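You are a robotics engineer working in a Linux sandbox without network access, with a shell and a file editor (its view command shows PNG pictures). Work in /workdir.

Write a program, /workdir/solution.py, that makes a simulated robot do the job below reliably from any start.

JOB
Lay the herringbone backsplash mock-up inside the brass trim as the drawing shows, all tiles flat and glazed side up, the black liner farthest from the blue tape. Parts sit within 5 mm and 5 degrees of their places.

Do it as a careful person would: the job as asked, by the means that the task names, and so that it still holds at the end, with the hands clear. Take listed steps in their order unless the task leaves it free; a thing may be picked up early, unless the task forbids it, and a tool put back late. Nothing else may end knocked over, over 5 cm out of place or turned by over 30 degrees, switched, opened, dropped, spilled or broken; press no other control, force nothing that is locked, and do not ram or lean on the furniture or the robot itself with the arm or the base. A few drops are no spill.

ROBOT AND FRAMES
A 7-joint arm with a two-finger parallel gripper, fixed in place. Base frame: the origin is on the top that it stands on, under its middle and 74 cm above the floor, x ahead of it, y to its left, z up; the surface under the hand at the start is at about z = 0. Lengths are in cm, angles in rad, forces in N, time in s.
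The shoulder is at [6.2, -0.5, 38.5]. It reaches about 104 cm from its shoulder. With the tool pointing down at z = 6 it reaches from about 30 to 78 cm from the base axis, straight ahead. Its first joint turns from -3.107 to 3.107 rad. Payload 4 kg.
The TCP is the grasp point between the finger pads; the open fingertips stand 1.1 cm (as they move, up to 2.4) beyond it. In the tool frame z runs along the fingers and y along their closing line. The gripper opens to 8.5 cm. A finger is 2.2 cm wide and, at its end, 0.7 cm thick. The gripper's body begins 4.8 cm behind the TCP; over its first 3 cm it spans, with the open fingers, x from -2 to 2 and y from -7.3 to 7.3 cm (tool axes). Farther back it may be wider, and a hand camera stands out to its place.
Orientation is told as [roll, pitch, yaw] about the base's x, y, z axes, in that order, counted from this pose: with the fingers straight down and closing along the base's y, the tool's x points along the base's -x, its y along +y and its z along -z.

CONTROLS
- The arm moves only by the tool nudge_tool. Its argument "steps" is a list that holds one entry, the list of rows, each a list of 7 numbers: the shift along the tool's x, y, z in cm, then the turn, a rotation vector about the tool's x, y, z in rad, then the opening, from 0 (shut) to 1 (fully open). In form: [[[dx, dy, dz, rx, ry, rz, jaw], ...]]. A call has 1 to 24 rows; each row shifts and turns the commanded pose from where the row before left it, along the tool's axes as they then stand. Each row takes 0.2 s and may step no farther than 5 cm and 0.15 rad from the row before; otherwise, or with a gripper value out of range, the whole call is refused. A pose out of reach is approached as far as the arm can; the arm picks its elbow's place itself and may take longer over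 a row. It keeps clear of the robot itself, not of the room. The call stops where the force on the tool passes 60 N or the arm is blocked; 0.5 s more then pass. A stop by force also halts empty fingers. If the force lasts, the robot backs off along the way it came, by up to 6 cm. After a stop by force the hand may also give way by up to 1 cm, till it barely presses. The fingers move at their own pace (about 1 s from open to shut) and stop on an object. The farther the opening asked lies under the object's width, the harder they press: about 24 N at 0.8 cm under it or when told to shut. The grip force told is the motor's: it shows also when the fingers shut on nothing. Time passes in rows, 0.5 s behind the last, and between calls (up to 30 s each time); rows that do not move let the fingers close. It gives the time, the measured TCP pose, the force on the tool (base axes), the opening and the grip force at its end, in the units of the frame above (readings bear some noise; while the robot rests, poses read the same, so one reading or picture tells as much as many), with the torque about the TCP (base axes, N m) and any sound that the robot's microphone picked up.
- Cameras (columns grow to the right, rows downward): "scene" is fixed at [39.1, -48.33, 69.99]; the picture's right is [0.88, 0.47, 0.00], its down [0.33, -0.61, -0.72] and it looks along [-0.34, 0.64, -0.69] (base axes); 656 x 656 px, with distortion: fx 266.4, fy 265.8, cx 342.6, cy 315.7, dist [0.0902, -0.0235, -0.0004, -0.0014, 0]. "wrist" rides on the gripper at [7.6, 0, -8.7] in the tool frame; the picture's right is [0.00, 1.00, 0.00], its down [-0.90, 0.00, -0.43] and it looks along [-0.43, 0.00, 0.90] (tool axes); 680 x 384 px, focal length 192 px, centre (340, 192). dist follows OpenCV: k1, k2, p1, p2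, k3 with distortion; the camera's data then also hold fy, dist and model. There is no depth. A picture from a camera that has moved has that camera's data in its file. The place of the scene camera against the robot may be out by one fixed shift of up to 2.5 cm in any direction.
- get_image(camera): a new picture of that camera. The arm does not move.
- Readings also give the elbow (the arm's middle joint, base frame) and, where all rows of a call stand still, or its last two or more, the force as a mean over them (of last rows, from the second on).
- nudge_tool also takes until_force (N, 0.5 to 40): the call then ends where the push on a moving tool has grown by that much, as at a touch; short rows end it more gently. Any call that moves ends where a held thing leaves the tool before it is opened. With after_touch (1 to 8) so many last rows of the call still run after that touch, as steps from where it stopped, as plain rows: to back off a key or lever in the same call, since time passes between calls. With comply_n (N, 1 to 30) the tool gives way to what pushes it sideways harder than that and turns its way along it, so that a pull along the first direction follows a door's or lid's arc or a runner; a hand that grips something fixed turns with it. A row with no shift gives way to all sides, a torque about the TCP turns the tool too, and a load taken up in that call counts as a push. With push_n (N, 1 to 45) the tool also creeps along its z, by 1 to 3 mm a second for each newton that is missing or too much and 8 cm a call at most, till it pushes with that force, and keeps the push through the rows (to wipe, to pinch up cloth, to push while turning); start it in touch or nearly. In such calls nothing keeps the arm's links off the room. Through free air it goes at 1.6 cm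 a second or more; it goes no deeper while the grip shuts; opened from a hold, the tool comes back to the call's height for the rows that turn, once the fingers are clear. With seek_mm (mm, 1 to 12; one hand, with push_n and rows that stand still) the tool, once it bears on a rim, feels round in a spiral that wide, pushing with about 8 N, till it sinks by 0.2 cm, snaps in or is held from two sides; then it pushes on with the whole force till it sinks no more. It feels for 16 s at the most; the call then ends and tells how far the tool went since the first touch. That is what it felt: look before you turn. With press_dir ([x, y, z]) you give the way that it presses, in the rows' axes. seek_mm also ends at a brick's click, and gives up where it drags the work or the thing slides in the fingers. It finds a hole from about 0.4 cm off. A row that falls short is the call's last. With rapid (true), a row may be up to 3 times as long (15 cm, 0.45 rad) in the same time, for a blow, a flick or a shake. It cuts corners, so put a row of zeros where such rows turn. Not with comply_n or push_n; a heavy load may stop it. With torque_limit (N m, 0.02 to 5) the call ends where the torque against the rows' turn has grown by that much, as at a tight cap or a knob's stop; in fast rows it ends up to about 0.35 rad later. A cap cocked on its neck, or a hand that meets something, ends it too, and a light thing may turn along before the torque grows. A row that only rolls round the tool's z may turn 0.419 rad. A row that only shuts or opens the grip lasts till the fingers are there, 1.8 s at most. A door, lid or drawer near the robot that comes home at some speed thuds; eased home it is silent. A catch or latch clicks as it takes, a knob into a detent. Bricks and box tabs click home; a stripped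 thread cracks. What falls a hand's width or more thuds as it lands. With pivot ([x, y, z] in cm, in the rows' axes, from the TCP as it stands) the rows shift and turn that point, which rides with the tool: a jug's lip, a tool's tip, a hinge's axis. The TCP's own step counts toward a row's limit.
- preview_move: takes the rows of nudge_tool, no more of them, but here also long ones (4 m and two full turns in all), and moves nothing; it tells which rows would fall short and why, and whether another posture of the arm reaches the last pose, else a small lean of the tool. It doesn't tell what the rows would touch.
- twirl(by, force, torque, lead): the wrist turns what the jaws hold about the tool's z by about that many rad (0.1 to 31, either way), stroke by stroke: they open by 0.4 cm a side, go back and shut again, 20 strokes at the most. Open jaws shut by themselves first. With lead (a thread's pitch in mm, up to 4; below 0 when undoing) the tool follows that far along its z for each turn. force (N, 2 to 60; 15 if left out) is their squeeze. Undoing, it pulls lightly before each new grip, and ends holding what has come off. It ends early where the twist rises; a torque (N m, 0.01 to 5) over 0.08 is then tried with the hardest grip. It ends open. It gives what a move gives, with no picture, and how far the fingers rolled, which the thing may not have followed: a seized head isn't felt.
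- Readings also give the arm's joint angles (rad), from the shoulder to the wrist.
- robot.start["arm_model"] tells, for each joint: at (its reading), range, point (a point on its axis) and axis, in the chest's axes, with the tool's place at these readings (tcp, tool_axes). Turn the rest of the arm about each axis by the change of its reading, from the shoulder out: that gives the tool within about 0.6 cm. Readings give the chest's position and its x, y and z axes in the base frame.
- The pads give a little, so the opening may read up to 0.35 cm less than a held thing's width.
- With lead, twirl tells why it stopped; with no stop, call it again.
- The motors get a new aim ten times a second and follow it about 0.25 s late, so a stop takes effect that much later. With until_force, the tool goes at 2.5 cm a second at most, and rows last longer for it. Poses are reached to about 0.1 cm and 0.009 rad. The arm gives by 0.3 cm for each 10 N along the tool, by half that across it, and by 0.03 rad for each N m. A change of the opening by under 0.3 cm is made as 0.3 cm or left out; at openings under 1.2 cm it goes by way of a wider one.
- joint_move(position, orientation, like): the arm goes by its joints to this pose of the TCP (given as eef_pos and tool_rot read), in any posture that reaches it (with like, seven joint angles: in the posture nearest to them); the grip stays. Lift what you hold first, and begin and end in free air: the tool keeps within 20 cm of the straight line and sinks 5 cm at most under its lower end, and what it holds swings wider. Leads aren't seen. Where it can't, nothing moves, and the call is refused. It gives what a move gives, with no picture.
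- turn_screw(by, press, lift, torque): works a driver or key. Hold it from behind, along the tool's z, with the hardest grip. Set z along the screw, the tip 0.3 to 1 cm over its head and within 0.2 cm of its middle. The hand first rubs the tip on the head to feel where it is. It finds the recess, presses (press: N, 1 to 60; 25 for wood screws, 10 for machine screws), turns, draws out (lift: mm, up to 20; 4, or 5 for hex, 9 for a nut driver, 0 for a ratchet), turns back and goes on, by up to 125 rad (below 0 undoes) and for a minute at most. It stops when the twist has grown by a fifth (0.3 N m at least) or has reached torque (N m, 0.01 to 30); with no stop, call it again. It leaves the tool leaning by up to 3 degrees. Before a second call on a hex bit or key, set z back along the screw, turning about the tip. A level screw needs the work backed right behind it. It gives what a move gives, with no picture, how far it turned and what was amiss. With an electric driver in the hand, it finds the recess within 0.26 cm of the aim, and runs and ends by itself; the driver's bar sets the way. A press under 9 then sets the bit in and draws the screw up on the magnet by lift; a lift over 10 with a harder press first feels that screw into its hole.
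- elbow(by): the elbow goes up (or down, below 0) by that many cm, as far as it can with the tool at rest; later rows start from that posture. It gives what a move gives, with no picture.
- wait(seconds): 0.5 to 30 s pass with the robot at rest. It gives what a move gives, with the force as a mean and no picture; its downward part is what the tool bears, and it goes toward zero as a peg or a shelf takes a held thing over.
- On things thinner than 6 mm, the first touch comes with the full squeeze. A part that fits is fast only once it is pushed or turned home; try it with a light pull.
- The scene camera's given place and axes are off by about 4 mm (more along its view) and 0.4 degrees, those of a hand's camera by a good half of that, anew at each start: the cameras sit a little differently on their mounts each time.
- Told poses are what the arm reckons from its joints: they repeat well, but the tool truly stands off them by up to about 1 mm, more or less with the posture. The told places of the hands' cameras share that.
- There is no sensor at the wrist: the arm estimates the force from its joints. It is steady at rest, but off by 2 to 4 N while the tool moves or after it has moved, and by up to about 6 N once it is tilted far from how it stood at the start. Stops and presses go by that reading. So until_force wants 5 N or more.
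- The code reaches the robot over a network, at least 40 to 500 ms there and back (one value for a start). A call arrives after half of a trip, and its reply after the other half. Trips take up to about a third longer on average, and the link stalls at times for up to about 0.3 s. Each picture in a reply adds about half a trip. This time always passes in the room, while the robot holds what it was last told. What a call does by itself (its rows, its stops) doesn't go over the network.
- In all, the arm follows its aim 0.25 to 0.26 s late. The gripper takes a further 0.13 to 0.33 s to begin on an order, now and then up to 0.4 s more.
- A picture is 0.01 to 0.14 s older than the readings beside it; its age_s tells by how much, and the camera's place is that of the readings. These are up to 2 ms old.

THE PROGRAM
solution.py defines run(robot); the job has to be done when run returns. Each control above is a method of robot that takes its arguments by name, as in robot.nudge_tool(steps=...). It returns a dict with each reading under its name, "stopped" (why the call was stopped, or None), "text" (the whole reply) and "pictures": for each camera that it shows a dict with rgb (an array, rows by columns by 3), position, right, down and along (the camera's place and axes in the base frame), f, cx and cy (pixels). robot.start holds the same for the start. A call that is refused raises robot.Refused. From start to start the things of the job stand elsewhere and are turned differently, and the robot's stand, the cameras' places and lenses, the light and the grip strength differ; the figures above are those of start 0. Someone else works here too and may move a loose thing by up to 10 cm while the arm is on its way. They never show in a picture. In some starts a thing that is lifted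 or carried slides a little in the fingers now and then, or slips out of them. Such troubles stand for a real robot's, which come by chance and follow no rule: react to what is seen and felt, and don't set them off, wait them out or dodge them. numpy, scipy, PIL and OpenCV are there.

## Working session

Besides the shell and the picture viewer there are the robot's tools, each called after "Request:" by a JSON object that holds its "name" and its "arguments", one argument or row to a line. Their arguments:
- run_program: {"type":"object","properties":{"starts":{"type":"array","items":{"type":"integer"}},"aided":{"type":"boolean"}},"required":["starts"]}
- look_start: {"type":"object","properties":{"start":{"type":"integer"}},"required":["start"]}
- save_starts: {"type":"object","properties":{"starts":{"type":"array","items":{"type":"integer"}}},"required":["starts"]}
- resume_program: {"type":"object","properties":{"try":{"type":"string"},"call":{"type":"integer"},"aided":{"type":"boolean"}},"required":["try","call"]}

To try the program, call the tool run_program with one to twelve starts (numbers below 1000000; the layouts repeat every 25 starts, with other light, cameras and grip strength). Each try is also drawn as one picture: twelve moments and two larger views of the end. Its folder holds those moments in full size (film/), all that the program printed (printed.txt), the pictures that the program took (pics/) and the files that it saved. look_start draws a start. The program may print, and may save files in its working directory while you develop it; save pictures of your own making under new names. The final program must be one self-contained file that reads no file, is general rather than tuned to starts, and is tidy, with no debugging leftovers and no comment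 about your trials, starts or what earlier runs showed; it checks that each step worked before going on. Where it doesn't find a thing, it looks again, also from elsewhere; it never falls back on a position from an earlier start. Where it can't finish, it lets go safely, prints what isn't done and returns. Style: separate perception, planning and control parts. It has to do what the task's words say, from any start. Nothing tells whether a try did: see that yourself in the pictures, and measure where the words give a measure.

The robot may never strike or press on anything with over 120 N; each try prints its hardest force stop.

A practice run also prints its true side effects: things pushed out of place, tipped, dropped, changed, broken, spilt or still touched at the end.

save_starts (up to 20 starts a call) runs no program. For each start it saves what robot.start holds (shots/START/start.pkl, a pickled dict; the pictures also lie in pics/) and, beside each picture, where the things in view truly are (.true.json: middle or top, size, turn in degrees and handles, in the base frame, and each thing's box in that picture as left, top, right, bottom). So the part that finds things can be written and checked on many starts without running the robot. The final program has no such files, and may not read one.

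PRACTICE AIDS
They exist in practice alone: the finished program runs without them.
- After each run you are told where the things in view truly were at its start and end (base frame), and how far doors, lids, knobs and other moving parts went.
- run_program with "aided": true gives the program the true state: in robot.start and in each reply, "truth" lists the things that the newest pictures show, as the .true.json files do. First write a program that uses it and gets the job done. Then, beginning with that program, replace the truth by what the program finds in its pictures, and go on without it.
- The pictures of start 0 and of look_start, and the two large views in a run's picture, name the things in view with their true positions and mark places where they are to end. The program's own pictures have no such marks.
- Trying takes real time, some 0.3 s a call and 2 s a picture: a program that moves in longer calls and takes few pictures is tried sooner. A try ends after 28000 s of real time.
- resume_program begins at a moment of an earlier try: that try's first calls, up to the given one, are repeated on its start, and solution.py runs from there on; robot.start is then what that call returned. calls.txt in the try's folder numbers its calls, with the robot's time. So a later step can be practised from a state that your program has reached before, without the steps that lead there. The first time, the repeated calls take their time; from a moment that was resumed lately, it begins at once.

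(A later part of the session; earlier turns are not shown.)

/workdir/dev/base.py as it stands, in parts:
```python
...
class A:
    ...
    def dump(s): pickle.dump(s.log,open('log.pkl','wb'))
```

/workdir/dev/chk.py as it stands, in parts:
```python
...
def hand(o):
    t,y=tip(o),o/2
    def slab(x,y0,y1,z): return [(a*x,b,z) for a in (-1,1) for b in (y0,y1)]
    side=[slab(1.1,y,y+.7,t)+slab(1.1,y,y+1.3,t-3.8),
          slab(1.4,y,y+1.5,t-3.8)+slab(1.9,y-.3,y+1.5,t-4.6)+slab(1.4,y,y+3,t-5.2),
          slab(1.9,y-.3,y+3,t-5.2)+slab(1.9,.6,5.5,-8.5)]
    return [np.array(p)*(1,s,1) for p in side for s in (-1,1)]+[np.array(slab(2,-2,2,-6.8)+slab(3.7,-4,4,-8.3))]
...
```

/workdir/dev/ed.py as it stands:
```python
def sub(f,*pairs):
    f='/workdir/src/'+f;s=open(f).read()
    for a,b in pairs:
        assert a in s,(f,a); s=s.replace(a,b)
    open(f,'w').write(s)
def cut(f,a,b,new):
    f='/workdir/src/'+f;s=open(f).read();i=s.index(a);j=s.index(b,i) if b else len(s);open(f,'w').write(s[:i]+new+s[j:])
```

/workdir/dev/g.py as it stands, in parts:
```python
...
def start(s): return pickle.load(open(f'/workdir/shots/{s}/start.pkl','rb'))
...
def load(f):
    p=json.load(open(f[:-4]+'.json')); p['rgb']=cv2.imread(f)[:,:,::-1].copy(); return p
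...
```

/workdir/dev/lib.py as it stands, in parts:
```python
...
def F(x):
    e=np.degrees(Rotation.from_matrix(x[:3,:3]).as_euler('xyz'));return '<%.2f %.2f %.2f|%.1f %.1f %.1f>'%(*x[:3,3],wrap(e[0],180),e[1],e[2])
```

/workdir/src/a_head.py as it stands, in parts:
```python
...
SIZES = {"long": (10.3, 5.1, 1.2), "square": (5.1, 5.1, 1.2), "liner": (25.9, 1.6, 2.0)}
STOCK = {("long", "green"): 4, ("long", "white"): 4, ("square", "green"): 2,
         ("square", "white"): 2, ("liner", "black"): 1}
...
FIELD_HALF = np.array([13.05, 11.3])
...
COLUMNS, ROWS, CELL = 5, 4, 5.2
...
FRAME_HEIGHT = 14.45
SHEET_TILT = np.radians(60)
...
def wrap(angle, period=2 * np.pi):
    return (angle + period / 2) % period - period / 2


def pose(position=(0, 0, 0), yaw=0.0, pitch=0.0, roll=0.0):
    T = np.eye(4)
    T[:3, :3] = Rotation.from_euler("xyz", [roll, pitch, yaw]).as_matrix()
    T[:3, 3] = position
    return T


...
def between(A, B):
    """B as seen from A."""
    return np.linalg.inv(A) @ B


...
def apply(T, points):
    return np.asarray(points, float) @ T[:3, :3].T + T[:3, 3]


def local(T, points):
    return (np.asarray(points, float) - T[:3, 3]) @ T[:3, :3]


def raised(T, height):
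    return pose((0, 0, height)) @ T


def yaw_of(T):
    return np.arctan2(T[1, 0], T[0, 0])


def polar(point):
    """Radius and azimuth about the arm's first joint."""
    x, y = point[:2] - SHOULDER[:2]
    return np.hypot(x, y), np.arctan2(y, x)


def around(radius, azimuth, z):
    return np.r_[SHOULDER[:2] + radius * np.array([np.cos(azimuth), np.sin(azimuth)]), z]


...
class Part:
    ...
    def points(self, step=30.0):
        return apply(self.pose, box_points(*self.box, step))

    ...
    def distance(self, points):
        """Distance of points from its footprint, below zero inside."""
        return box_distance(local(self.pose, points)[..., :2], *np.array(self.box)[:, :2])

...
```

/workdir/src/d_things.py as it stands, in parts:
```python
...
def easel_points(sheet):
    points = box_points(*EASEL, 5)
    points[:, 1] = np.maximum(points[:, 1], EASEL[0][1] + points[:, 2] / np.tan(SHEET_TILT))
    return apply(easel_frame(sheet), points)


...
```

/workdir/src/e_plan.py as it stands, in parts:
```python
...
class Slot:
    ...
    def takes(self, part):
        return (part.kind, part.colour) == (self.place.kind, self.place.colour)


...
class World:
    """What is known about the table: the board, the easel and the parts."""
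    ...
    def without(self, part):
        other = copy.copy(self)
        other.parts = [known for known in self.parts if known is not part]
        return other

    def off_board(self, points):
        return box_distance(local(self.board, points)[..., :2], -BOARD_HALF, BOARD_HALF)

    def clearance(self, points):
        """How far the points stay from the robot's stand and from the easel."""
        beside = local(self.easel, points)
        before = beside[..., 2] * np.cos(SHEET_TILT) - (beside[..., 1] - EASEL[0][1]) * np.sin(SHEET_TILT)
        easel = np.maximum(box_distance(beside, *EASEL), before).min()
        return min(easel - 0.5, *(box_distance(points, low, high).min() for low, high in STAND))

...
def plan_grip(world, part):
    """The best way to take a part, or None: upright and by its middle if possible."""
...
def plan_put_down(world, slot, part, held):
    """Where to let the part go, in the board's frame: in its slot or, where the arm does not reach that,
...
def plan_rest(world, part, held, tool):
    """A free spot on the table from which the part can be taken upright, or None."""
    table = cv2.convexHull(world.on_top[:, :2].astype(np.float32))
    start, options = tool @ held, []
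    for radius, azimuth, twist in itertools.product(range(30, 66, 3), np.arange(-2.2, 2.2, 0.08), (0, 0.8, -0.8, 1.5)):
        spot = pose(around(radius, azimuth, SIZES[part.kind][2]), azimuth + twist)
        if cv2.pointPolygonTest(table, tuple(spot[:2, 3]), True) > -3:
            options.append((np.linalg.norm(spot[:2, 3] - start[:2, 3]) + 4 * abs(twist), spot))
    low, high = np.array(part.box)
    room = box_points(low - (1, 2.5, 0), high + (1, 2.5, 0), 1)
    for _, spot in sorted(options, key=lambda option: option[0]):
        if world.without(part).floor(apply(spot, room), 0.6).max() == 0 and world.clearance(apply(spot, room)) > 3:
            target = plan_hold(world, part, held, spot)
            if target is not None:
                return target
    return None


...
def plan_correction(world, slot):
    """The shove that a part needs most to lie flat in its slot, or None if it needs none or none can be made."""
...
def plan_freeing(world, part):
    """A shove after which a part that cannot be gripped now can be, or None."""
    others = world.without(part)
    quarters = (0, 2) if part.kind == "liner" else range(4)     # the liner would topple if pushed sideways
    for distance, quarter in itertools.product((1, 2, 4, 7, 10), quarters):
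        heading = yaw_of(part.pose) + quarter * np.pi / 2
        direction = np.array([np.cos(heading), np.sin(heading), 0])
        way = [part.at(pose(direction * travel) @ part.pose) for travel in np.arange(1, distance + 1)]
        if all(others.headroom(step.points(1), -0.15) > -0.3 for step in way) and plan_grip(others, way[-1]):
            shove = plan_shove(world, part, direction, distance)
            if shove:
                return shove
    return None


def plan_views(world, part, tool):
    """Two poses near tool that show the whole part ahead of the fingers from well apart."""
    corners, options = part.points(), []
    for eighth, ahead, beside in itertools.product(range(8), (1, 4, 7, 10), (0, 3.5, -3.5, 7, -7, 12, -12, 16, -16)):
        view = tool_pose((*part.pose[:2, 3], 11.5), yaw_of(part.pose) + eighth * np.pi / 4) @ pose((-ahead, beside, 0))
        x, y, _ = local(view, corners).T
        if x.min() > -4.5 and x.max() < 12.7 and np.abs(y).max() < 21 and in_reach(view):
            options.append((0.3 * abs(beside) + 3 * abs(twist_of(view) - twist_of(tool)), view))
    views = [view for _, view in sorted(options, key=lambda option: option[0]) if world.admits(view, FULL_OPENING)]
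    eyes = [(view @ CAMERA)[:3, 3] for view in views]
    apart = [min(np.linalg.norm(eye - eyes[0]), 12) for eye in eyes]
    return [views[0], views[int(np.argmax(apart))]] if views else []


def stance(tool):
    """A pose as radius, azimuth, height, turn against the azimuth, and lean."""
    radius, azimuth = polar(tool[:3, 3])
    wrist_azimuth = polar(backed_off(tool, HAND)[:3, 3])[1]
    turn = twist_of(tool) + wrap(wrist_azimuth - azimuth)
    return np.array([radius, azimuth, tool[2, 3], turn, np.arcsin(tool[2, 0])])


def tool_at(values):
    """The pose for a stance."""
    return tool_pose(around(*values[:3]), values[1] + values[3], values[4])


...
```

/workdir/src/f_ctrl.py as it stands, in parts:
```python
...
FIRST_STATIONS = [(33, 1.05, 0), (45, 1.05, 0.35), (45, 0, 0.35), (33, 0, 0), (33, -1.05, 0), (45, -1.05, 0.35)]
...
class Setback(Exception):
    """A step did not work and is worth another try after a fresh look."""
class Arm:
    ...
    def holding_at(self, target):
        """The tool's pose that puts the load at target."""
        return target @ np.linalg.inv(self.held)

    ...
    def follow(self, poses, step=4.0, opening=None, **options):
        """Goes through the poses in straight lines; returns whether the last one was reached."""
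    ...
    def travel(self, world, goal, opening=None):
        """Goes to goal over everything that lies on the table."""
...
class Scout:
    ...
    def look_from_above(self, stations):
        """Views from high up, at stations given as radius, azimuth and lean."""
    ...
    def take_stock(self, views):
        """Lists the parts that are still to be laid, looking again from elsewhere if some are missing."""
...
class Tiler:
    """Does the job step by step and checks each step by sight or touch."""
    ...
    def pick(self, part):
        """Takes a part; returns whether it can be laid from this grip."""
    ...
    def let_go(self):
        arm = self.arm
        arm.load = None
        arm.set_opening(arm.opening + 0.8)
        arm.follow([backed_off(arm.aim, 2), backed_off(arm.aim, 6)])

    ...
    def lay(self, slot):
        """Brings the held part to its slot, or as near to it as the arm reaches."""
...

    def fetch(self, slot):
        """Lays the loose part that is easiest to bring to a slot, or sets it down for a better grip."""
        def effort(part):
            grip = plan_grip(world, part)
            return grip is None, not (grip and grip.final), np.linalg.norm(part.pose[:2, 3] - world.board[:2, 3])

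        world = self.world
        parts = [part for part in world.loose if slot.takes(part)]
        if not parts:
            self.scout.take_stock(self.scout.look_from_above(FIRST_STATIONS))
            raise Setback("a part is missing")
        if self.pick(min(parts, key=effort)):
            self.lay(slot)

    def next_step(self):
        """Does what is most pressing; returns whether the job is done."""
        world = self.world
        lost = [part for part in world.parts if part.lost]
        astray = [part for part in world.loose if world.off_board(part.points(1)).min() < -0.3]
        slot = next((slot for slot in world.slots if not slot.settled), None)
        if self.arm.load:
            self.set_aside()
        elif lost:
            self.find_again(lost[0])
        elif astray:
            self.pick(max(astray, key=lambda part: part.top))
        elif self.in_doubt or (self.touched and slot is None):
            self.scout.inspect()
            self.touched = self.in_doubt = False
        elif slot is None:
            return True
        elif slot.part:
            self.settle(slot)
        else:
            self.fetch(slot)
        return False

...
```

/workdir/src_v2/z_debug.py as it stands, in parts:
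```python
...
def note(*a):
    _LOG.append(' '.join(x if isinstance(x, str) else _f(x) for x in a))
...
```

```bash
cd /workdir && cat src/c_fit.py; python3 -c "
import json
for s in (23,15):
    for t in json.load(open(f'shots/{s}/pics/000_scene.true.json'))['things'][-3:]: print(t)
"
```

```text
@dataclass
class Edge:
    """Sample points on a straight edge of a body, in the body's frame. response(inside, outside)
    tells how much a pair of colours looks like this edge."""
    points: np.ndarray
    along: np.ndarray
    outward: np.ndarray
    response: object


def brass_edge(inside, outside):
    return (inside - outside) @ (0.5, 0.5, -1.0)


def any_edge(inside, outside):
    return np.linalg.norm((inside - outside) @ np.array([[0.2, 0.2, 0.2], [1.0, -1.0, 0], [0.7, 0, -0.7]]).T, axis=-1)


def face_edge(inside, outside):
    """Any edge that has neither brass nor wood on its inner side."""
    return any_edge(inside, outside) * np.clip((0.6 - tones(inside)[..., 0]) / 0.2, 0, 1)


def white_edge(inside, outside):
    return 60 * (tones(inside) - tones(outside)) @ (-0.7, 0, 0.7)


def green_edge(inside, outside):
    return (inside - outside) @ (-1.5, 1.5, 0)


def joint_edge(inside, outside):
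    return (inside - outside) @ (0.2, 0.2, 0.2)


def box_edges(half, eye, top, bottom, response, spacing=0.5):
    """The four sides of a box as seen from eye: the top edge of each side that faces away,
    and the edge at the height bottom of each that faces the eye (left out if bottom is None)."""
    edges = []
    for axis, sign in itertools.product((0, 1), (1, -1)):
        outward, along = sign * np.eye(3)[axis], np.eye(3)[1 - axis]
        z = top if eye @ outward < half[axis] else bottom
        if z is not None:
            length = half[1 - axis] - 0.35
            steps = np.linspace(-length, length, max(4, int(2 * length / spacing)))
            edges.append(Edge(outward * half[axis] + steps[:, None] * along + (0, 0, z), along, outward, response))
    return edges


def trace_edge(view, camera, body, edge, reach):
    """Finds the edge in the picture within reach pixels of where the pose body puts it.

    Returns the model points found, their pixels, the normals there, and how many were in view.
    """
    pixels = view.project(apply(body, edge.points), camera)
    tangent = view.project(apply(body, edge.points + 0.05 * edge.along), camera) - pixels
    tangent /= np.linalg.norm(tangent, axis=1, keepdims=True) + 1e-9
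    normal = tangent[:, ::-1] * (1, -1)
    outward = view.project(apply(body, edge.points + 0.05 * edge.outward), camera) - pixels
    normal *= np.sign(np.sum(normal * outward, 1, keepdims=True))
    offsets = np.arange(-reach - 1, reach + 1.01, 0.25)
    lines = pixels[:, None, None] + np.arange(-1.5, 2)[:, None, None] * tangent[:, None, None]
    profile = view.sample(lines + offsets[:, None] * normal[:, None, None]).mean(1)
    strength, offsets = edge.response(profile[:, :-6], profile[:, 6:]), offsets[4:-4]
    before, peak, after = strength[:, :-2], strength[:, 1:-1], strength[:, 2:]
    merit = peak * (peak >= before) * (peak > after) * np.exp(-0.5 * (offsets / reach) ** 2)
    pick = np.arange(len(pixels)), merit.argmax(1)
    bend = np.minimum(before[pick] - 2 * peak[pick] + after[pick], -1e-6)
    shift = offsets[pick[1]] + 0.25 * np.clip(0.5 * (before[pick] - after[pick]) / bend, -1, 1)
    found = pixels + shift[:, None] * normal
    visible = view.sees(pixels)
    good = visible & view.sees(found) & (merit[pick] > 5)
    return edge.points[good], found[good], normal[good], visible.sum()


def fit_edges(views, model, edges_of, spread, reaches):
    """Fits parameters to edges. model(parameters) gives the body's pose and the cameras' poses,
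    spread how far each parameter is expected to stray from zero.

    Returns the parameters and, for each edge, how many of its points agree and how many are in view.
    """
    spread = np.asarray(spread, float)
    state, unit = np.zeros(len(spread)), np.eye(len(spread))

    def misses(trial):
        body, cameras = model(trial * spread)
        return [np.sum(normal * (found - views[index].project(apply(body, points), cameras[index])), 1)
                for index, points, found, normal, _ in traces]

    for reach in reaches:
        body, cameras = model(state * spread)
        traces = [(index, *trace_edge(view, camera, body, edge, reach))
                  for index, (view, camera) in enumerate(zip(views, cameras))
                  for edge in edges_of(local(body, camera[:3, 3]))]
        miss = np.concatenate(misses(state))
        slope = np.array([(np.concatenate(misses(state + 1e-3 * step)) - miss) / 1e-3 for step in unit]).T
        change = np.zeros(len(spread))
        for scale in np.geomspace(reach, 0.4, 6):
            weighted = slope.T / (1 + ((miss + slope @ change) / scale) ** 2)
            change = -np.linalg.solve(weighted @ slope + unit, weighted @ miss + state)
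        state += change
    support = [((np.abs(miss) < 1.4).sum(), trace[-1]) for miss, trace in zip(misses(state), traces)]
    return state * spread, np.array(support)


def fit_body(views, body, edges_of, spread, reaches):
    """The pose near body that fits the edges best, and the edges' support."""
    cameras = [view.camera for view in views]
    values, support = fit_edges(views, lambda values: (body @ motion(values), cameras), edges_of, spread, reaches)
    return body @ motion(values), support


def share(support):
    return support[:, 0].sum() / max(support[:, 1].sum(), 10)


def trim_edges(eye):
    return box_edges(FIELD_HALF + TRIM_WIDTH, eye, TRIM_HEIGHT, 0.0, brass_edge, 0.8)


def trim_outline(board, out, height):
    return apply(board, rectangle(FIELD_HALF + out, height))


def board_likeness(views, board):
    """How much the spot looks like an empty brass frame with blue tape on its near side."""
    def warmth(points):
        return tones(median_colours(views, apply(board, points)[None]))[0, :, 0]

    ridge = []
    for edge in box_edges(FIELD_HALF + TRIM_WIDTH / 2, np.zeros(3), 0.4, None, brass_edge):
        across = np.array([warmth(edge.points + shift * edge.outward) for shift in np.arange(-1.5, 1.6, 0.3)])
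        profile = np.nan_to_num(across).mean(1)
        ridge.append(profile[3:-3].max() - max(profile[:3].min(), profile[-3:].min()))
    strip = box_points((-5, -BOARD_HALF[1] + 0.3, 0), (5, -BOARD_HALF[1] + 1.3, 0), 0.4)
    bluest = [np.sort(np.nan_to_num(-warmth(strip * (1, side, 1)), nan=-1))[-20:].mean() for side in (1, -1)]
    return np.clip(np.array(ridge) / 0.25, 0, 1).mean() * np.clip((bluest[0] - bluest[1]) / 0.3, 0, 1)


def find_board(views):
    """The rough pose of the board, or None."""
    spots = find_rectangles(views, (20, 0), 65, BOARD_TOP, {"board": 2 * BOARD_HALF}, 0.4)[:8]
    options = [(score * board_likeness(views, T @ pose(yaw=turn)), T @ pose(yaw=turn))
               for score, _, T in spots for turn in (0, np.pi)]
    likeness, board = max(options, key=lambda option: option[0], default=(0, None))
    return board if likeness > 0.2 else None


def calibrate(views, board):
    """Fits the board's place and the camera's mounting error together to the trim in all views."""
    def model(values):
        mount = motion(values[3:9])
        cameras = [pose(shift) @ view.told @ mount for view, shift in zip(views, values[9:].reshape(-1, 3))]
        return board @ pose((*values[:2], 0), values[2]), cameras

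    spread = np.r_[3, 3, 0.2, [0.8] * 3, [0.015] * 3, [0.03] * 3 * len(views)]
    values, support = fit_edges(views, model, trim_edges, spread, (6, 3, 2))
    return model(values)[0], motion(values[3:9]), share(support)


def register(view, board, parts):
    """The board's pose as this view has it, which takes up the arm's own error at this posture."""
    seen, support = fit_body([view.without(parts)], board, trim_edges, (0.2, 0.2, 0, 0, 0, 0.003), (3, 2))
    return seen if share(support) > 0.5 else board
{'name': 'square tile', 'centre': [32.8, -21.4, 0.6], 'size': [5.1, 5.1, 1.2], 'yaw': -7.0, 'tilt': 0, 'foot_top_z': [0.0, 1.2], 'box': [311, 236, 327, 250]}
{'name': 'pencil liner', 'centre': [32.0, 19.2, 1.0], 'size': [25.9, 1.6, 2.0], 'yaw': 0.0, 'tilt': 0, 'foot_top_z': [0.0, 2.0], 'box': [297, 335, 409, 366]}
{'name': 'tile drawing', 'centre': [64.5, 4.5, 13.3], 'size': [42.0, 19.3, 26.5], 'yaw': -94.0, 'tilt': 0, 'foot_top_z': [0.0, 26.5], 'box': [27, 169, 253, 426]}
{'name': 'square tile', 'centre': [33.5, -30.0, 0.6], 'size': [5.1, 5.1, 1.2], 'yaw': 112.0, 'tilt': 0, 'foot_top_z': [0.0, 1.2], 'box': [241, 280, 260, 295]}
{'name': 'pencil liner', 'centre': [36.0, 17.9, 1.0], 'size': [25.9, 1.6, 2.0], 'yaw': 8.0, 'tilt': 0, 'foot_top_z': [0.0, 2.0], 'box': [255, 362, 336, 427]}
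{'name': 'tile drawing', 'centre': [63.1, 8.4, 13.3], 'size': [42.0, 19.3, 26.5], 'yaw': -93.0, 'tilt': 0, 'foot_top_z': [0.0, 26.5], 'box': [68, 308, 250, 541]}
```

```bash
cd /workdir/dev && cat > lay.py <<'EOF'
# layouts from traced runs + truth
from lib import *
import re
def layouts():
    out={}
    for d in sorted(glob.glob('/workdir/runs/0[12]*_start*')):
        if not os.path.exists(d+'/views.pkl') or not os.path.exists(d+'/world.pkl'): continue
        s=int(re.search(r'start(\d+)',d)[1])%25
        try:
            info,_=pickle.load(open(d+'/views.pkl','rb')); board,side,slots=pickle.load(open(d+'/world.pkl','rb'))
        except Exception as e: continue
        i=next((i for i in info if i['parts'] and len(i['parts'])==13),None)
        if i is None: continue
        loc=easel_points(pose(roll=SHEET_TILT)); P=i['screens'][0]
        a=loc[:,:2]-loc[:,:2].mean(0); b=P[:,:2]-P[:,:2].mean(0)
        yaw=np.arctan2((a[:,0]*b[:,1]-a[:,1]*b[:,0]).sum(),(a*b).sum()); T=pose(yaw=yaw); T[:2,3]=P[:,:2].mean(0)-apply(T,loc)[:,:2].mean(0)
        pat=[]
        for k,c,T0,drawn in slots[:-1]:
            mid=(drawn-0.05+FIELD_HALF)/CELL-0.5 if side>0 else None
            x,y=(np.array(drawn)*(side,1)+FIELD_HALF-0.05)/CELL-0.5
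            if side<0: x=4-x
            up=abs(yaw_of(T0))>1
            cells=[(round(x),round(y))] if k=='square' else ([(round(x),round(y-.5)),(round(x),round(y+.5))] if up else [(round(x-.5),round(y)),(round(x+.5),round(y))])
            pat.append((c,cells))
        out[s]=dict(board=board,sheet=T@pose((0,0,FRAME_HEIGHT),roll=SHEET_TILT),pattern=pat,parts=i['parts'])
    return out
if __name__=='__main__':
    L=layouts(); pickle.dump(L,open('layouts.pkl','wb')); print(sorted(L))
    for s in sorted(L):
        l=L[s];W=World(l['board'],l['sheet'],l['pattern']);W.parts=[Part(*p) for p in l['parts']]
        db=sorted(W.off_board(p.points(.3)).min() for p in W.parts)
        dp=sorted(min(q.distance(p.points(.3)).min() for q in W.parts if q is not p) for p in W.parts)
        ds=sorted(W.clearance(p.points(.5)) for p in W.parts)
        r=[polar(p.pose[:3,3])[0] for p in W.parts]
        print(s,F(l['board']),'easel',local(l['board'],l['sheet'][:3,3])[:2].round(),round(np.degrees(wrap(yaw_of(l['sheet'])-yaw_of(l['board'])))),'board',np.round(db[:3],1),'parts',np.round(dp[:4],1),'stand',np.round(ds[:2],1),'r %.0f %.0f'%(min(r),max(r)))
EOF
python3 lay.py
```

```text
[0, 1, 2, 3, 4, 5, 6, 7, 8, 9, 10, 11, 12, 13, 14, 15, 16, 17, 18, 19, 20, 21, 23]
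0 <32.00 20.13 1.29|0.0 0.0 -90.0> easel [11. 33.] -3 board [1.4 1.6 2. ] parts [1.9 1.9 2.5 2.5] stand [0.9 4.6] r 11 73
1 <31.89 20.05 1.29|0.0 0.0 -90.1> easel [ 1. 32.] 6 board [0.1 3.2 6. ] parts [1.8 1.8 2.  2. ] stand [4.  7.1] r 15 73
2 <26.13 -19.02 1.29|0.0 0.0 -135.0> easel [14. 31.] 5 board [0.1 0.5 0.9] parts [2.7 2.7 3.9 3.9] stand [7.  9.8] r 22 55
3 <32.09 20.03 1.29|0.0 0.0 -90.1> easel [-5. 24.] -1 board [2.8 5.2 8.6] parts [2.5 2.5 2.6 2.6] stand [2.6 2.6] r 15 78
4 <22.68 -22.62 1.27|0.0 0.0 -135.0> easel [-1. 27.] -4 board [1.5 3.8 6.9] parts [2.4 2.4 4.2 4.2] stand [3.3 4.9] r 29 65
5 <22.67 -22.73 1.27|0.0 0.0 -135.0> easel [11. 29.] 2 board [2.3 3.7 3.7] parts [2.  2.  2.6 2.6] stand [1.8 2.3] r 24 61
6 <36.83 -8.65 1.29|0.0 0.0 -135.0> easel [11. 32.] -3 board [0.7 3.2 4.8] parts [3.  3.  3.8 3.8] stand [3.7 3.8] r 20 74
7 <32.04 9.90 1.27|0.0 0.0 -90.1> easel [-2. 25.] -4 board [1.7 2.4 2.5] parts [3.1 3.1 4.1 4.1] stand [1.6 2.9] r 17 64
8 <32.10 -0.04 1.25|0.0 0.0 -89.9> easel [-6. 24.] 0 board [0.5 1.2 3.2] parts [1.7 1.7 4.4 4.4] stand [3. 5.] r 21 58
9 <32.07 10.01 1.28|0.0 0.0 -90.1> easel [ 8. 34.] 2 board [1.1 3.3 3.6] parts [2.2 2.2 3.1 3.1] stand [3.2 5.3] r 20 69
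10 <19.06 -26.12 1.27|0.0 0.0 -135.0> easel [-2. 30.] 14 board [1.3 1.3 3.8] parts [2.1 2.1 2.5 2.5] stand [3.  5.3] r 17 64
11 <18.99 -26.20 1.25|0.0 0.0 -135.0> easel [ 8. 27.] -3 board [0.1 2.2 3.2] parts [4.7 4.7 4.9 5. ] stand [5.5 8.5] r 24 60
12 <22.54 -22.58 1.26|0.0 0.0 -135.0> easel [12. 27.] 0 board [-0.1  0.9  2.7] parts [1.8 1.8 2.9 2.9] stand [3.8 8.3] r 26 62
13 <36.72 -8.41 1.30|0.0 0.0 -135.0> easel [ 1. 26.] 4 board [0.8 1.5 2.1] parts [2.  2.  2.5 2.5] stand [2.8 3.1] r 19 75
14 <27.05 15.12 1.20|0.0 0.0 -90.1> easel [-4. 30.] 4 board [-0.   0.3  1.6] parts [3.  3.  3.2 4. ] stand [1.6 2.9] r 15 73
15 <31.93 0.01 1.25|0.0 0.0 -90.0> easel [-3. 29.] -3 board [-0.2  0.6  5.8] parts [3.7 3.7 4.7 4.7] stand [4.1 4.5] r 25 55
16 <22.65 -22.53 1.27|0.0 0.0 -134.9> easel [ 9. 28.] -8 board [0.1 1.2 5.2] parts [2.7 2.7 4.5 4.5] stand [3.5 4.5] r 21 58
17 <15.63 -22.60 1.27|0.0 0.0 -135.0> easel [ 8. 27.] -2 board [0.4 2.5 6.3] parts [2.7 2.7 3.5 3.5] stand [6.1 6.8] r 24 64
18 <25.98 -19.05 1.26|0.0 0.0 -135.0> easel [-0. 30.] 12 board [0.1 1.8 4.2] parts [2.6 2.6 4.1 4.2] stand [4.6 6.7] r 22 59
19 <36.85 -8.45 1.27|0.0 0.0 -135.0> easel [ 4. 28.] -3 board [1.4 3.1 3.3] parts [2.4 2.4 2.8 2.8] stand [2.4 5.9] r 22 76
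20 <22.67 -22.60 1.30|0.0 0.0 -135.1> easel [ 5. 28.] 7 board [1.1 2.7 7. ] parts [1.8 1.8 2.6 3. ] stand [3.8 8.2] r 28 64
21 <22.56 -22.69 1.28|0.0 0.0 -135.0> easel [-6. 31.] -5 board [0.5 0.6 2. ] parts [2.4 2.4 2.8 2.8] stand [4.7 7.3] r 25 56
23 <31.95 0.08 1.25|0.0 0.0 -89.9> easel [ 1. 31.] -4 board [0.6 2.5 3.3] parts [1.5 1.5 3.  3. ] stand [5.8 6.9] r 22 57
```

```bash
cd /workdir/dev && python3 - <<'EOF'
from ed import *
sub('e_plan.py','itertools.product((1, 2, 4, 7, 10), quarters)','itertools.product((1, 2, 4, 7, 10, 13, 16, 20, 25), quarters)')
EOF
cat ed.py
cat > sim.py <<'EOF'
# planner-level simulation of the whole job: sim.py real | sim.py first last
from lib import *
L=pickle.load(open('layouts.pkl','rb'))
def real(s):
    l=L[s];W=World(l['board'],l['sheet'],l['pattern']);W.parts=[Part(k,c,T.copy()) for k,c,T in l['parts']];return W
def synth(seed):
    rng=np.random.default_rng(seed);keys=sorted(L);l=L[keys[seed%len(keys)]];o=L[keys[rng.integers(len(keys))]]
    W=World(l['board'],l['board']@between(o['board'],o['sheet']),l['pattern'])
    side=np.sign(np.mean([local(l['board'],T[:3,3])[0] for k,c,T in l['parts'] if c=='green']))
    for kind,colour in [('liner','black')]+[k for k,n in STOCK.items() if k[0]!='liner' for _ in range(n)]:
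        for _ in range(5000):
            sg=-side if colour=='white' else side
            x=rng.uniform(16,22) if kind=='liner' else rng.uniform(17,57) if rng.random()>.25 else rng.uniform(17,21)
            yaw=np.pi/2+rng.normal()*.12 if kind=='liner' or x<21 else rng.uniform(0,6.3)
            T=W.board@pose((sg*x,rng.uniform(-8,8) if kind=='liner' else rng.uniform(-23,18),0),yaw);T[2,3]=SIZES[kind][2]
            p=Part(kind,colour,T);P=p.points(.4)
            if W.off_board(P).min()>0.02 and W.clearance(P)>1 and 11<polar(T[:3,3])[0]<78 and all(q.distance(P).min()>1.5 for q in W.parts): W.parts.append(p);break
    return W
def simulate(W):
    W.on_top=np.vstack([W.on_top]+[p.points() for p in W.parts]);o=[]
    for sl in W.slots:
        for step in range(8):
            parts=[p for p in W.loose if sl.takes(p)]
            p=plan_choice(W,sl) if 'plan_choice' in globals() else min(parts,key=lambda p:(lambda g:(g is None,not(g and g.final),np.linalg.norm(p.pose[:2,3]-W.board[:2,3])))(plan_grip(W,p)))
            g=plan_grip(W,p);name='%s(%.0f,%.0f)'%(p.kind[:2],*local(W.board,p.pose[:3,3])[:2])
            if g is None:
                f=plan_freeing(W,p)
                if f is None: return False,o+['STUCK '+name]
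                p.pose=pose(f.way)@p.pose;o.append('free %s %.0f'%(name,np.linalg.norm(f.way)));continue
            held=between(g.tool,p.pose)
            if not g.final or not sl.takes(p):
                r=plan_rest(W,p,held,g.tool)
                if r is None: return False,o+['NOREST '+name]
                p.pose=r;o.append(('aside ' if sl.takes(p) else 'clear ')+name);continue
            pl=plan_put_down(W,sl,p,held)
            if pl is None: return False,o+['NOPUT '+name]
            p.pose=W.board@pl;sl.part=p
            if pl[1,3]-sl.place.pose[1,3]>.1 and plan_correction(W,sl) is None: return False,o+['NOSHOVE '+name]
            p.pose=W.board@sl.place.pose;break
        else: return False,o+['LOOP']
    return True,o
if __name__=='__main__':
    a=sys.argv[1:]
    for s in (sorted(L) if a[0]=='real' else range(int(a[1]),int(a[2])) if a[0]=='range' else map(int,a)):
        t=time.time();W=real(s) if a[0]=='real' else synth(s);ok,o=simulate(W);print(s,ok,'%.0fs'%(time.time()-t),o,flush=True)
EOF
export OMP_NUM_THREADS=1; (timeout 550 python3 sim.py real > /tmp/real.txt &  timeout 550 python3 sim.py range 0 30 > /tmp/s0.txt; wait); cat /tmp/real.txt /tmp/s0.txt
```

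```text
def sub(f,*pairs):
    f='/workdir/src/'+f;s=open(f).read()
    for a,b in pairs:
        assert a in s,(f,a); s=s.replace(a,b)
    open(f,'w').write(s)
def cut(f,a,b,new):
    f='/workdir/src/'+f;s=open(f).read();i=s.index(a);j=s.index(b,i) if b else len(s);open(f,'w').write(s[:i]+new+s[j:])
0 True 3s ['aside sq(42,-21)', 'aside lo(20,-15)', 'aside lo(32,-6)', 'aside sq(-46,4)']
1 True 3s ['aside lo(18,12)', 'aside lo(24,-12)', 'aside lo(32,-7)', 'aside sq(-51,-10)']
2 True 3s ['aside lo(18,-13)', 'aside li(-17,-8)']
3 True 3s ['free lo(-53,3) 7', 'aside lo(22,-11)', 'aside lo(42,-19)']
4 True 2s []
5 True 2s ['aside lo(19,-21)']
6 True 2s ['aside lo(26,-11)', 'aside sq(-56,-12)']
7 True 2s ['aside lo(21,-12)', 'aside lo(32,-28)']
8 True 2s ['aside lo(20,-20)']
9 True 11s ['aside lo(29,-21)', 'free lo(19,-5) 7', 'aside lo(19,-12)']
10 True 2s ['aside sq(-26,-31)']
11 True 2s ['aside lo(-32,-19)']
12 True 2s []
13 True 2s ['aside lo(-52,4)', 'aside lo(22,-9)']
14 True 3s ['aside sq(23,-6)', 'aside lo(-56,-5)', 'aside sq(30,-23)', 'aside lo(32,-9)']
15 False 19s ['STUCK lo(19,-1)']
16 True 2s ['aside lo(-25,-30)']
17 True 2s []
18 True 2s ['aside lo(21,-19)']
19 True 2s ['aside lo(22,-6)', 'aside sq(-51,9)']
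20 True 2s ['aside li(-17,-1)']
21 True 2s ['aside lo(18,-16)']
23 True 2s ['aside lo(-25,-22)', 'aside lo(20,-16)']
0 True 3s ['aside lo(-53,-8)', 'aside lo(-54,-23)', 'aside lo(30,-9)', 'aside sq(-44,16)']
1 True 10s ['aside lo(-54,-1)', 'free lo(19,-6) 7', 'aside lo(19,-13)']
2 True 2s ['aside sq(19,-19)']
3 True 2s ['aside lo(-40,16)', 'aside li(-17,1)']
4 True 2s []
5 True 2s ['aside lo(55,15)']
6 True 2s ['aside sq(35,-20)', 'aside lo(25,-7)', 'aside sq(-52,9)']
7 True 2s []
8 True 12s ['aside lo(19,-17)', 'free lo(-18,-8) 4', 'aside lo(-19,-12)']
9 True 12s ['aside lo(21,-10)', 'free lo(19,9) 4', 'aside lo(18,13)']
10 True 29s ['free lo(19,1) 7', 'aside lo(19,-6)', 'free lo(56,12) 7', 'aside lo(-23,-17)']
11 True 2s ['aside lo(-30,-16)']
12 True 2s ['aside sq(18,-20)']
13 True 2s ['aside sq(30,-8)', 'aside lo(20,-8)']
14 True 2s ['aside sq(20,-5)', 'aside lo(31,-16)']
15 True 2s []
16 True 2s ['aside sq(-19,-20)']
17 True 11s ['aside lo(18,-13)', 'free li(-17,-2) 10', 'aside li(-18,-12)']
18 True 2s []
19 True 3s ['free lo(-57,-15) 2', 'aside sq(31,-16)']
20 True 2s ['aside lo(-17,-19)']
21 True 2s []
22 True 2s ['aside lo(-19,-22)', 'aside sq(20,-19)']
23 True 3s ['aside lo(-44,7)', 'free lo(-51,-14) 1']
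24 True 3s ['free lo(-50,-6) 1', 'aside sq(19,-10)', 'aside lo(29,-6)', 'aside lo(39,-14)']
25 True 2s []
26 True 2s ['aside lo(-55,-15)', 'aside lo(19,-15)']
27 True 3s ['aside lo(19,7)', 'aside lo(-24,-21)']
28 True 8s ['aside lo(19,3)']
29 False 16s ['aside lo(-56,2)', 'STUCK lo(18,0)']Traceback (most recent call last):
  File "<stdin>", line 2, in <module>
  File "/workdir/dev/ed.py", line 3, in sub
    for a,b in pairs:
        ^^^
ValueError: too many values to unpack (expected 2)
```

```bash
cd /workdir/dev && python3 - <<'EOF'
from ed import *
sub('e_plan.py',('itertools.product((1, 2, 4, 7, 10), quarters)','itertools.product((1, 2, 4, 7, 10, 13, 16, 20, 25), quarters)'))
EOF
export OMP_NUM_THREADS=1; (timeout 560 python3 sim.py range 29 130 > /tmp/s1.txt &  timeout 560 python3 sim.py range 130 230 > /tmp/s0.txt; wait); cat /tmp/s1.txt /tmp/s0.txt | wc -l;  cat /tmp/s1.txt /tmp/s0.txt | grep -E 'False| (1[3-9]|2[0-9])'"'"
```

```text
135
29 True 20s ['aside lo(-56,2)', 'free lo(18,0) 13']
167 True 14s ['aside sq(29,-8)', 'free lo(18,-2) 13', 'aside lo(18,-15)']
190 False 11s ['STUCK lo(-54,2)']
197 True 35s ['free lo(19,-2) 13', 'aside lo(19,11)', 'aside sq(-50,6)']
```

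```bash
cd /workdir/dev && cat > t30.py <<'EOF'
from sim import *
W=synth(190)
p=min(W.parts,key=lambda p:np.linalg.norm(local(W.board,p.pose[:3,3])[:2]-(-54,2)))
r,az=polar(p.pose[:3,3]);print(F(p.pose),r,np.degrees(wrap(yaw_of(p.pose)-az,np.pi)))
for s in sorted(L):
    W=real(s);print(s,[(p.kind[:2],round(polar(p.pose[:3,3])[0]),round(np.degrees(wrap(yaw_of(p.pose)-polar(p.pose[:3,3])[1],np.pi)))) for p in W.parts if polar(p.pose[:3,3])[0]>68])
# reach map for an isolated long tile
W=real(4);W.parts=[]
for r in (70,72,74,76,78,80,82):
    o=[]
    for ang in (0,20,40,55,70,80,90):
        p=Part('long','white',pose(around(r,0.5,1.2),0.5+np.radians(ang)));W.parts=[p]
        g=plan_grip(W,p);f=None if g else plan_freeing(W,p)
        o.append('G%.2f'%stance(g.tool)[4] if g else 'F%.0f'%np.linalg.norm(f.way) if f else '--')
    print(r,o,flush=True)
EOF
timeout 560 python3 t30.py
```

```text
<76.94 28.18 1.20|0.0 0.0 104.2> 76.33388316446812 82.58407574473658
0 [('sq', 73, -41)]
1 [('sq', 71, 22), ('sq', 73, -75)]
2 []
3 [('lo', 72, 1), ('lo', 78, -77)]
4 []
5 []
6 [('lo', 72, -53), ('sq', 74, -66)]
7 []
8 []
9 [('sq', 69, -3)]
10 []
11 []
12 []
13 [('lo', 75, -68)]
14 [('lo', 73, -78)]
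15 []
16 []
17 []
18 []
19 [('sq', 76, 47)]
20 []
21 []
23 []
70 ['G0.00', 'G0.00', 'G0.00', 'G0.00', 'G0.00', 'G0.00', 'G0.00']
72 ['G0.00', 'G0.00', 'G0.00', 'G0.00', 'G0.00', 'G0.15', 'F1']
74 ['G0.07', 'G0.15', 'G0.15', 'G0.15', 'G0.30', 'F2', 'F4']
76 ['G0.15', 'G0.15', 'G0.22', 'G0.30', 'F1', 'F4', 'F7']
78 ['G0.22', 'G0.22', 'G0.30', 'G0.45', 'F4', 'F7', 'F7']
80 ['G0.30', 'G0.30', 'G0.38', 'G0.60', 'F7', 'F10', 'F10']
82 ['G0.37', 'G0.38', 'G0.53', 'G0.75', 'F7', 'F10', 'F13']
```

```bash
cd /workdir/dev && python3 - <<'EOF'
from ed import *
sub('e_plan.py',
('''def plan_views(''','''def plan_choice(world, slot):
    """The loose part to take next for a slot: the one that is easiest to bring there or, if that one is
    hemmed in, the neighbour that has to go first. None if no part for the slot is known."""
    def effort(part):
        grip = plan_grip(world, part)
        return grip is None, not (grip and grip.final), np.linalg.norm(part.pose[:2, 3] - world.board[:2, 3])

    def can_be_taken(surroundings):
        return plan_grip(surroundings, best) or plan_freeing(surroundings, best)

    best = min(filter(slot.takes, world.loose), key=effort, default=None)
    if best is None or can_be_taken(world):
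        return best
    neighbours = sorted(set(world.loose) - {best}, key=lambda part: best.distance(part.points(1)).min())
    return next((part for part in neighbours[:3] if can_be_taken(world.without(part))), best)


def plan_views('''),
('''options.append((np.linalg.norm(spot[:2, 3] - start[:2, 3]) + 4 * abs(twist), spot))''',
 '''options.append((abs(np.linalg.norm(spot[:2, 3] - start[:2, 3]) - 12) + 4 * abs(twist), spot))'''),
('''"""A free spot on the table from which the part can be taken upright, or None."""''',
 '''"""A free spot on the table, a little way off, from which the part can be taken upright; or None."""'''))
cut('f_ctrl.py','    def fetch(self, slot):','    def next_step(self):','''    def fetch(self, slot):
        """Lays a loose part in a slot. One that is badly gripped or was only in the way stays in the hand."""
        part = plan_choice(self.world, slot)
        if part is None:
            self.scout.take_stock(self.scout.look_from_above(FIRST_STATIONS))
            raise Setback("a part is missing")
        if self.pick(part) and slot.takes(part):
            self.lay(slot)

''')
EOF
export OMP_NUM_THREADS=1; (timeout 560 python3 sim.py real > /tmp/s1.txt &  timeout 560 python3 sim.py 190 > /tmp/s0.txt; wait); cat /tmp/s1.txt /tmp/s0.txt
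```

```text
0 True 6s ['aside sq(42,-21)', 'aside lo(20,-15)', 'aside lo(32,-6)', 'aside sq(-46,4)']
1 True 7s ['aside lo(18,12)', 'aside lo(24,-12)', 'aside lo(32,-7)', 'aside sq(-51,-10)']
2 True 8s ['aside lo(18,-13)', 'aside li(-17,-8)']
3 True 11s ['free lo(-53,3) 7', 'aside lo(22,-11)', 'aside lo(42,-19)']
4 True 5s []
5 True 5s ['aside lo(19,-21)']
6 True 5s ['aside lo(26,-11)', 'aside sq(-56,-12)']
7 True 6s ['aside lo(21,-12)', 'aside lo(32,-28)']
8 True 4s ['aside lo(20,-20)']
9 True 20s ['aside lo(29,-21)', 'free lo(19,-5) 7', 'aside lo(19,-12)']
10 True 3s ['aside sq(-26,-31)']
11 True 3s ['aside lo(-32,-19)']
12 True 3s []
13 True 3s ['aside lo(-52,4)', 'aside lo(22,-9)']
14 True 3s ['aside sq(23,-6)', 'aside lo(-56,-5)', 'aside sq(30,-23)', 'aside lo(32,-9)']
15 True 35s ['free lo(19,-1) 13', 'aside lo(18,12)', 'aside lo(-24,-20)']
16 True 3s ['aside lo(-25,-30)']
17 True 2s []
18 True 3s ['aside lo(21,-19)']
19 True 3s ['aside lo(22,-6)', 'aside sq(-51,9)']
20 True 3s ['aside li(-17,-1)']
21 True 3s ['aside lo(18,-16)']
23 True 3s ['aside lo(-25,-22)', 'aside lo(20,-16)']
190 True 57s ['clear sq(-47,-7)', 'free lo(-54,2) 7', 'aside sq(32,-11)', 'free lo(19,-2) 7', 'aside lo(19,5)', 'free lo(35,-22) 1', 'aside lo(35,-23)']
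```

```bash
cd /workdir && for d in runs/01[367]_* runs/021_*; do awk -v d=$(basename $d) '/^>pick/{p=$2; sub(/<.*/,"",p)} /^  #.*(nudge|joint)/{last=$0} /^!fetch.*slipped|^!set_aside.*slipped|^!lay.*slipped/{ if (last!=seen) print d, p, substr(last,1,140); seen=last}' $d/log.txt; done; echo; for d in runs/01[367]_* runs/021_*; do echo -n "$(basename $d):$(grep -c '^>pick' $d/log.txt) "; done
```

```text
013_start100 white-square   #147 joint t222  [28.16, -23.97, 7.48] F [-1.0, 1.0, -0.0] o 3.63 j 0.0 0.0 0.1 0.6 STOP the held thing left the tool; the commanded pose 
013_start100 green-long   #217 joint t310  [13.38, 39.74, 7.7] F [-0.0, 0.0, -2.0] o 3.63 j 0.0 -0.0 0.3 -0.9 STOP the held thing left the tool; the commanded pose 
013_start100 white-long   #390 joint t522  [38.02, 21.75, 7.47] F [-0.0, 2.0, -1.0] o 3.63 j 0.0 -0.0 0.3 -0.6 STOP the held thing left the tool; the commanded pose
013_start100 green-square   #540 joint t737  [37.51, 44.55, 7.65] F [-0.0, 0.0, -1.0] o 3.63 j -0.0 0.0 0.7 -0.4 STOP the held thing left the tool; the commanded pose
013_start104 green-square   #269 joint t428  [48.06, 0.97, 7.62] F [-0.0, 4.0, -0.0] o 3.59 j 0.0 -0.0 0.4 0.3 STOP the held thing left the tool; the commanded pose i
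013_start104 green-long   #341 joint t518  [33.41, -18.31, 7.56] F [2.0, 6.0, 1.0] o 3.63 j -0.0 0.0 0.2 -0.7 STOP the held thing left the tool; the commanded pose 
013_start104 white-square   #458 joint t688  [13.87, -32.07, 7.6] F [-2.0, 4.0, 1.0] o 3.63 j 0.0 -0.0 0.2 0.1 STOP the held thing left the tool; the commanded pose i
013_start104 white-square   #486 nudge t736 2 [9.92, -36.79, 7.7] F [1.0, 4.0, 0.0] o 3.63 j 0.0 -0.1 0.3 -1.3 STOP stopped in row 2: the held thing left the tool; th
013_start117 white-square   #96 joint t172  [15.54, -31.58, 7.63] F [-2.0, 0.0, 1.0] o 3.64 j -0.0 0.0 0.2 0.2 STOP the held thing left the tool; the commanded pose i
016_start103 green-long   #166 joint t288  [24.31, 30.28, 7.04] F [2.0, -1.0, -1.0] o 3.65 j -0.0 0.1 0.2 0.5 STOP the held thing left the tool; the commanded pose 
017_start201 green-long   #281 joint t418  [41.46, 18.22, 6.82] F [1.0, 0.0, -1.0] o 3.63 j -0.0 0.0 0.3 0.8 STOP the held thing left the tool; the commanded pose i
017_start201 green-square   #501 joint t702  [21.5, 61.08, 7.12] F [2.0, 1.0, -1.0] o 3.63 j 0.0 -0.0 0.9 0.0 STOP the held thing left the tool; the commanded pose is
017_start206 green-long   #232 joint t397  [73.53, 3.82, 7.23] F [0.0, -0.0, 2.0] o 3.63 j 0.0 -0.0 1.1 0.1 STOP the held thing left the tool; the commanded pose is
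017_start208 white-long   #105 joint t189  [31.63, -29.73, 6.92] F [2.0, 1.0, 2.0] o 3.64 j 0.0 -0.0 0.3 -0.8 STOP the held thing left the tool; the commanded pose 
017_start208 green-long   #322 nudge t591 2 [11.93, 35.09, 7.12] F [-0.0, 0.0, 3.0] o 3.64 j 0.0 -0.1 0.2 -1.3 STOP stopped in row 2: the held thing left the tool; 
017_start209 green-long   #360 joint t584  [39.42, 3.33, 7.06] F [0.0, 1.0, -1.0] o 3.63 j 0.0 -0.0 0.1 1.5 STOP the held thing left the tool; the commanded pose is
017_start212 white-long   #247 joint t389  [15.96, -24.39, 7.08] F [-1.0, -1.0, -2.0] o 3.64 j 0.0 0.0 -0.1 0.4 STOP the held thing left the tool; the commanded pos
017_start212 green-square   #368 joint t563  [37.9, 2.26, 7.09] F [1.0, -1.0, -2.0] o 3.60 j -0.0 -0.0 0.1 0.1 STOP the held thing left the tool; the commanded pose i
017_start212 green-long   #506 nudge t760 2 [67.7, 0.01, 7.07] F [-0.0, -1.0, -2.0] o 3.64 j -0.0 0.0 0.9 1.1 STOP stopped in row 2: the held thing left the tool; t
021_start309 white-long   #80 nudge t182 2 [41.68, -14.54, 7.13] F [1.0, -1.0, 0.0] o 3.60 j -0.0 0.0 0.3 1.3 STOP stopped in row 2: the held thing left the tool; t
021_start315 green-long   #358 nudge t555 2 [8.55, 44.96, 7.04] F [-1.0, 2.0, -0.0] o 3.65 j 0.0 -0.0 0.4 -1.3 STOP stopped in row 2: the held thing left the tool; 
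021_start321 white-long   #341 nudge t648 2 [3.91, -52.65, 7.09] F [1.0, -1.0, 0.0] o 3.61 j 0.0 -0.0 0.6 0.8 STOP stopped in row 2: the held thing left the tool; t

013_start100:24 013_start104:19 013_start117:16 016_start103:17 016_start110:15 016_start114:18 017_start201:20 017_start202:14 017_start205:15 017_start206:16 017_start207:16 017_start208:23 017_start209:16 017_start211:15 017_start212:21 017_start213:15 021_start302:15 021_start308:16 021_start309:16 021_start315:22 021_start316:14 021_start318:14 021_start319:15 021_start320:15 021_start321:15 021_start323:19 
```

```bash
cd /workdir && cat dev/mk.py && cat > src/z_fault.py <<'EOF'


# ---- development fault injection (not part of the final build)
_lay = Tiler.lay
_RNG = []
def _faulty_lay(self, slot):
    arm, world, part = self.arm, self.world, self.arm.load
    if not _RNG: _RNG.append(np.random.default_rng(int(abs(arm.robot.start['pictures']['wrist']['rgb'].astype(int).sum()))))
    rng = _RNG[0]
    u = rng.random()
    first = not hasattr(slot, 'hit')
    if first and u < (0.8 if part.kind == 'liner' else 0.17):
        slot.hit = 1
        place = plan_put_down(world, slot, part, arm.held)
        goal = stance(arm.holding_at(world.board @ place)); here = stance(arm.aim)
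        t = rng.uniform(0.35, 0.95)
        mid = here + (goal - here) * t; mid[2] = 7.1 + 0.6 * (part.kind == 'liner')
        arm.travel(world, tool_at(mid))
        note('FAULT drop', between(world.board, part.pose))
        keep = arm.jaw
        arm.reading = arm.robot.nudge_tool(steps=[[[0, 0, 0, 0, 0, 0, min(1, (arm.opening + 0.5) / 8.5)]] * 2])
        arm.follow([arm.aim]); arm.follow([arm.aim])
    elif first and u > (0.8 if part.kind == 'liner' else 0.8):
        slot.hit = 1
        shift = np.array([(-0.55 * world.side, 0, 0), (0, -0.5, 0), (-0.4 * world.side, -0.4, 0)])[rng.integers(3)] if part.kind != 'liner' else np.array([0, rng.choice([-.5, .45]), 0])
        place = plan_put_down(world, slot, part, arm.held)
        note('FAULT ride', shift)
        target = world.board @ pose(shift) @ place @ pose(yaw=rng.normal() * 0.01)
        arm.travel(world, arm.holding_at(raised(target, 2.2)))
        arm.follow([arm.holding_at(raised(target, 1.0))], step=0.3, until_force=8)
        self.let_go()
        slot.part, part.pose, self.touched = part, world.board @ place, True
        return
    return _lay(self, slot)
Tiler.lay = _faulty_lay
EOF
```

```text
import glob,sys
F=sorted(glob.glob('/workdir/src/[a-y]_*.py'))+([] if 'final' in sys.argv else ['/workdir/src/z_debug.py'])
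s=''.join(open(f).read() for f in F);compile(s,'solution.py','exec');open('/workdir/solution.py','w').write(s);print(len(s.splitlines()),'lines')
```

```bash
cd /workdir && sed -i "s#\['/workdir/src/z_debug.py'\])#['/workdir/src/z_fault.py']*('fault' in sys.argv)+['/workdir/src/z_debug.py'])#" dev/mk.py && sed -i 's/(arm.opening + 0.5) \/ 8.5)\]\] \* 2/(arm.opening + 0.7) \/ 8.5)]] * 3/' src/z_fault.py && python3 dev/mk.py fault
```

```text
1681 lines
```

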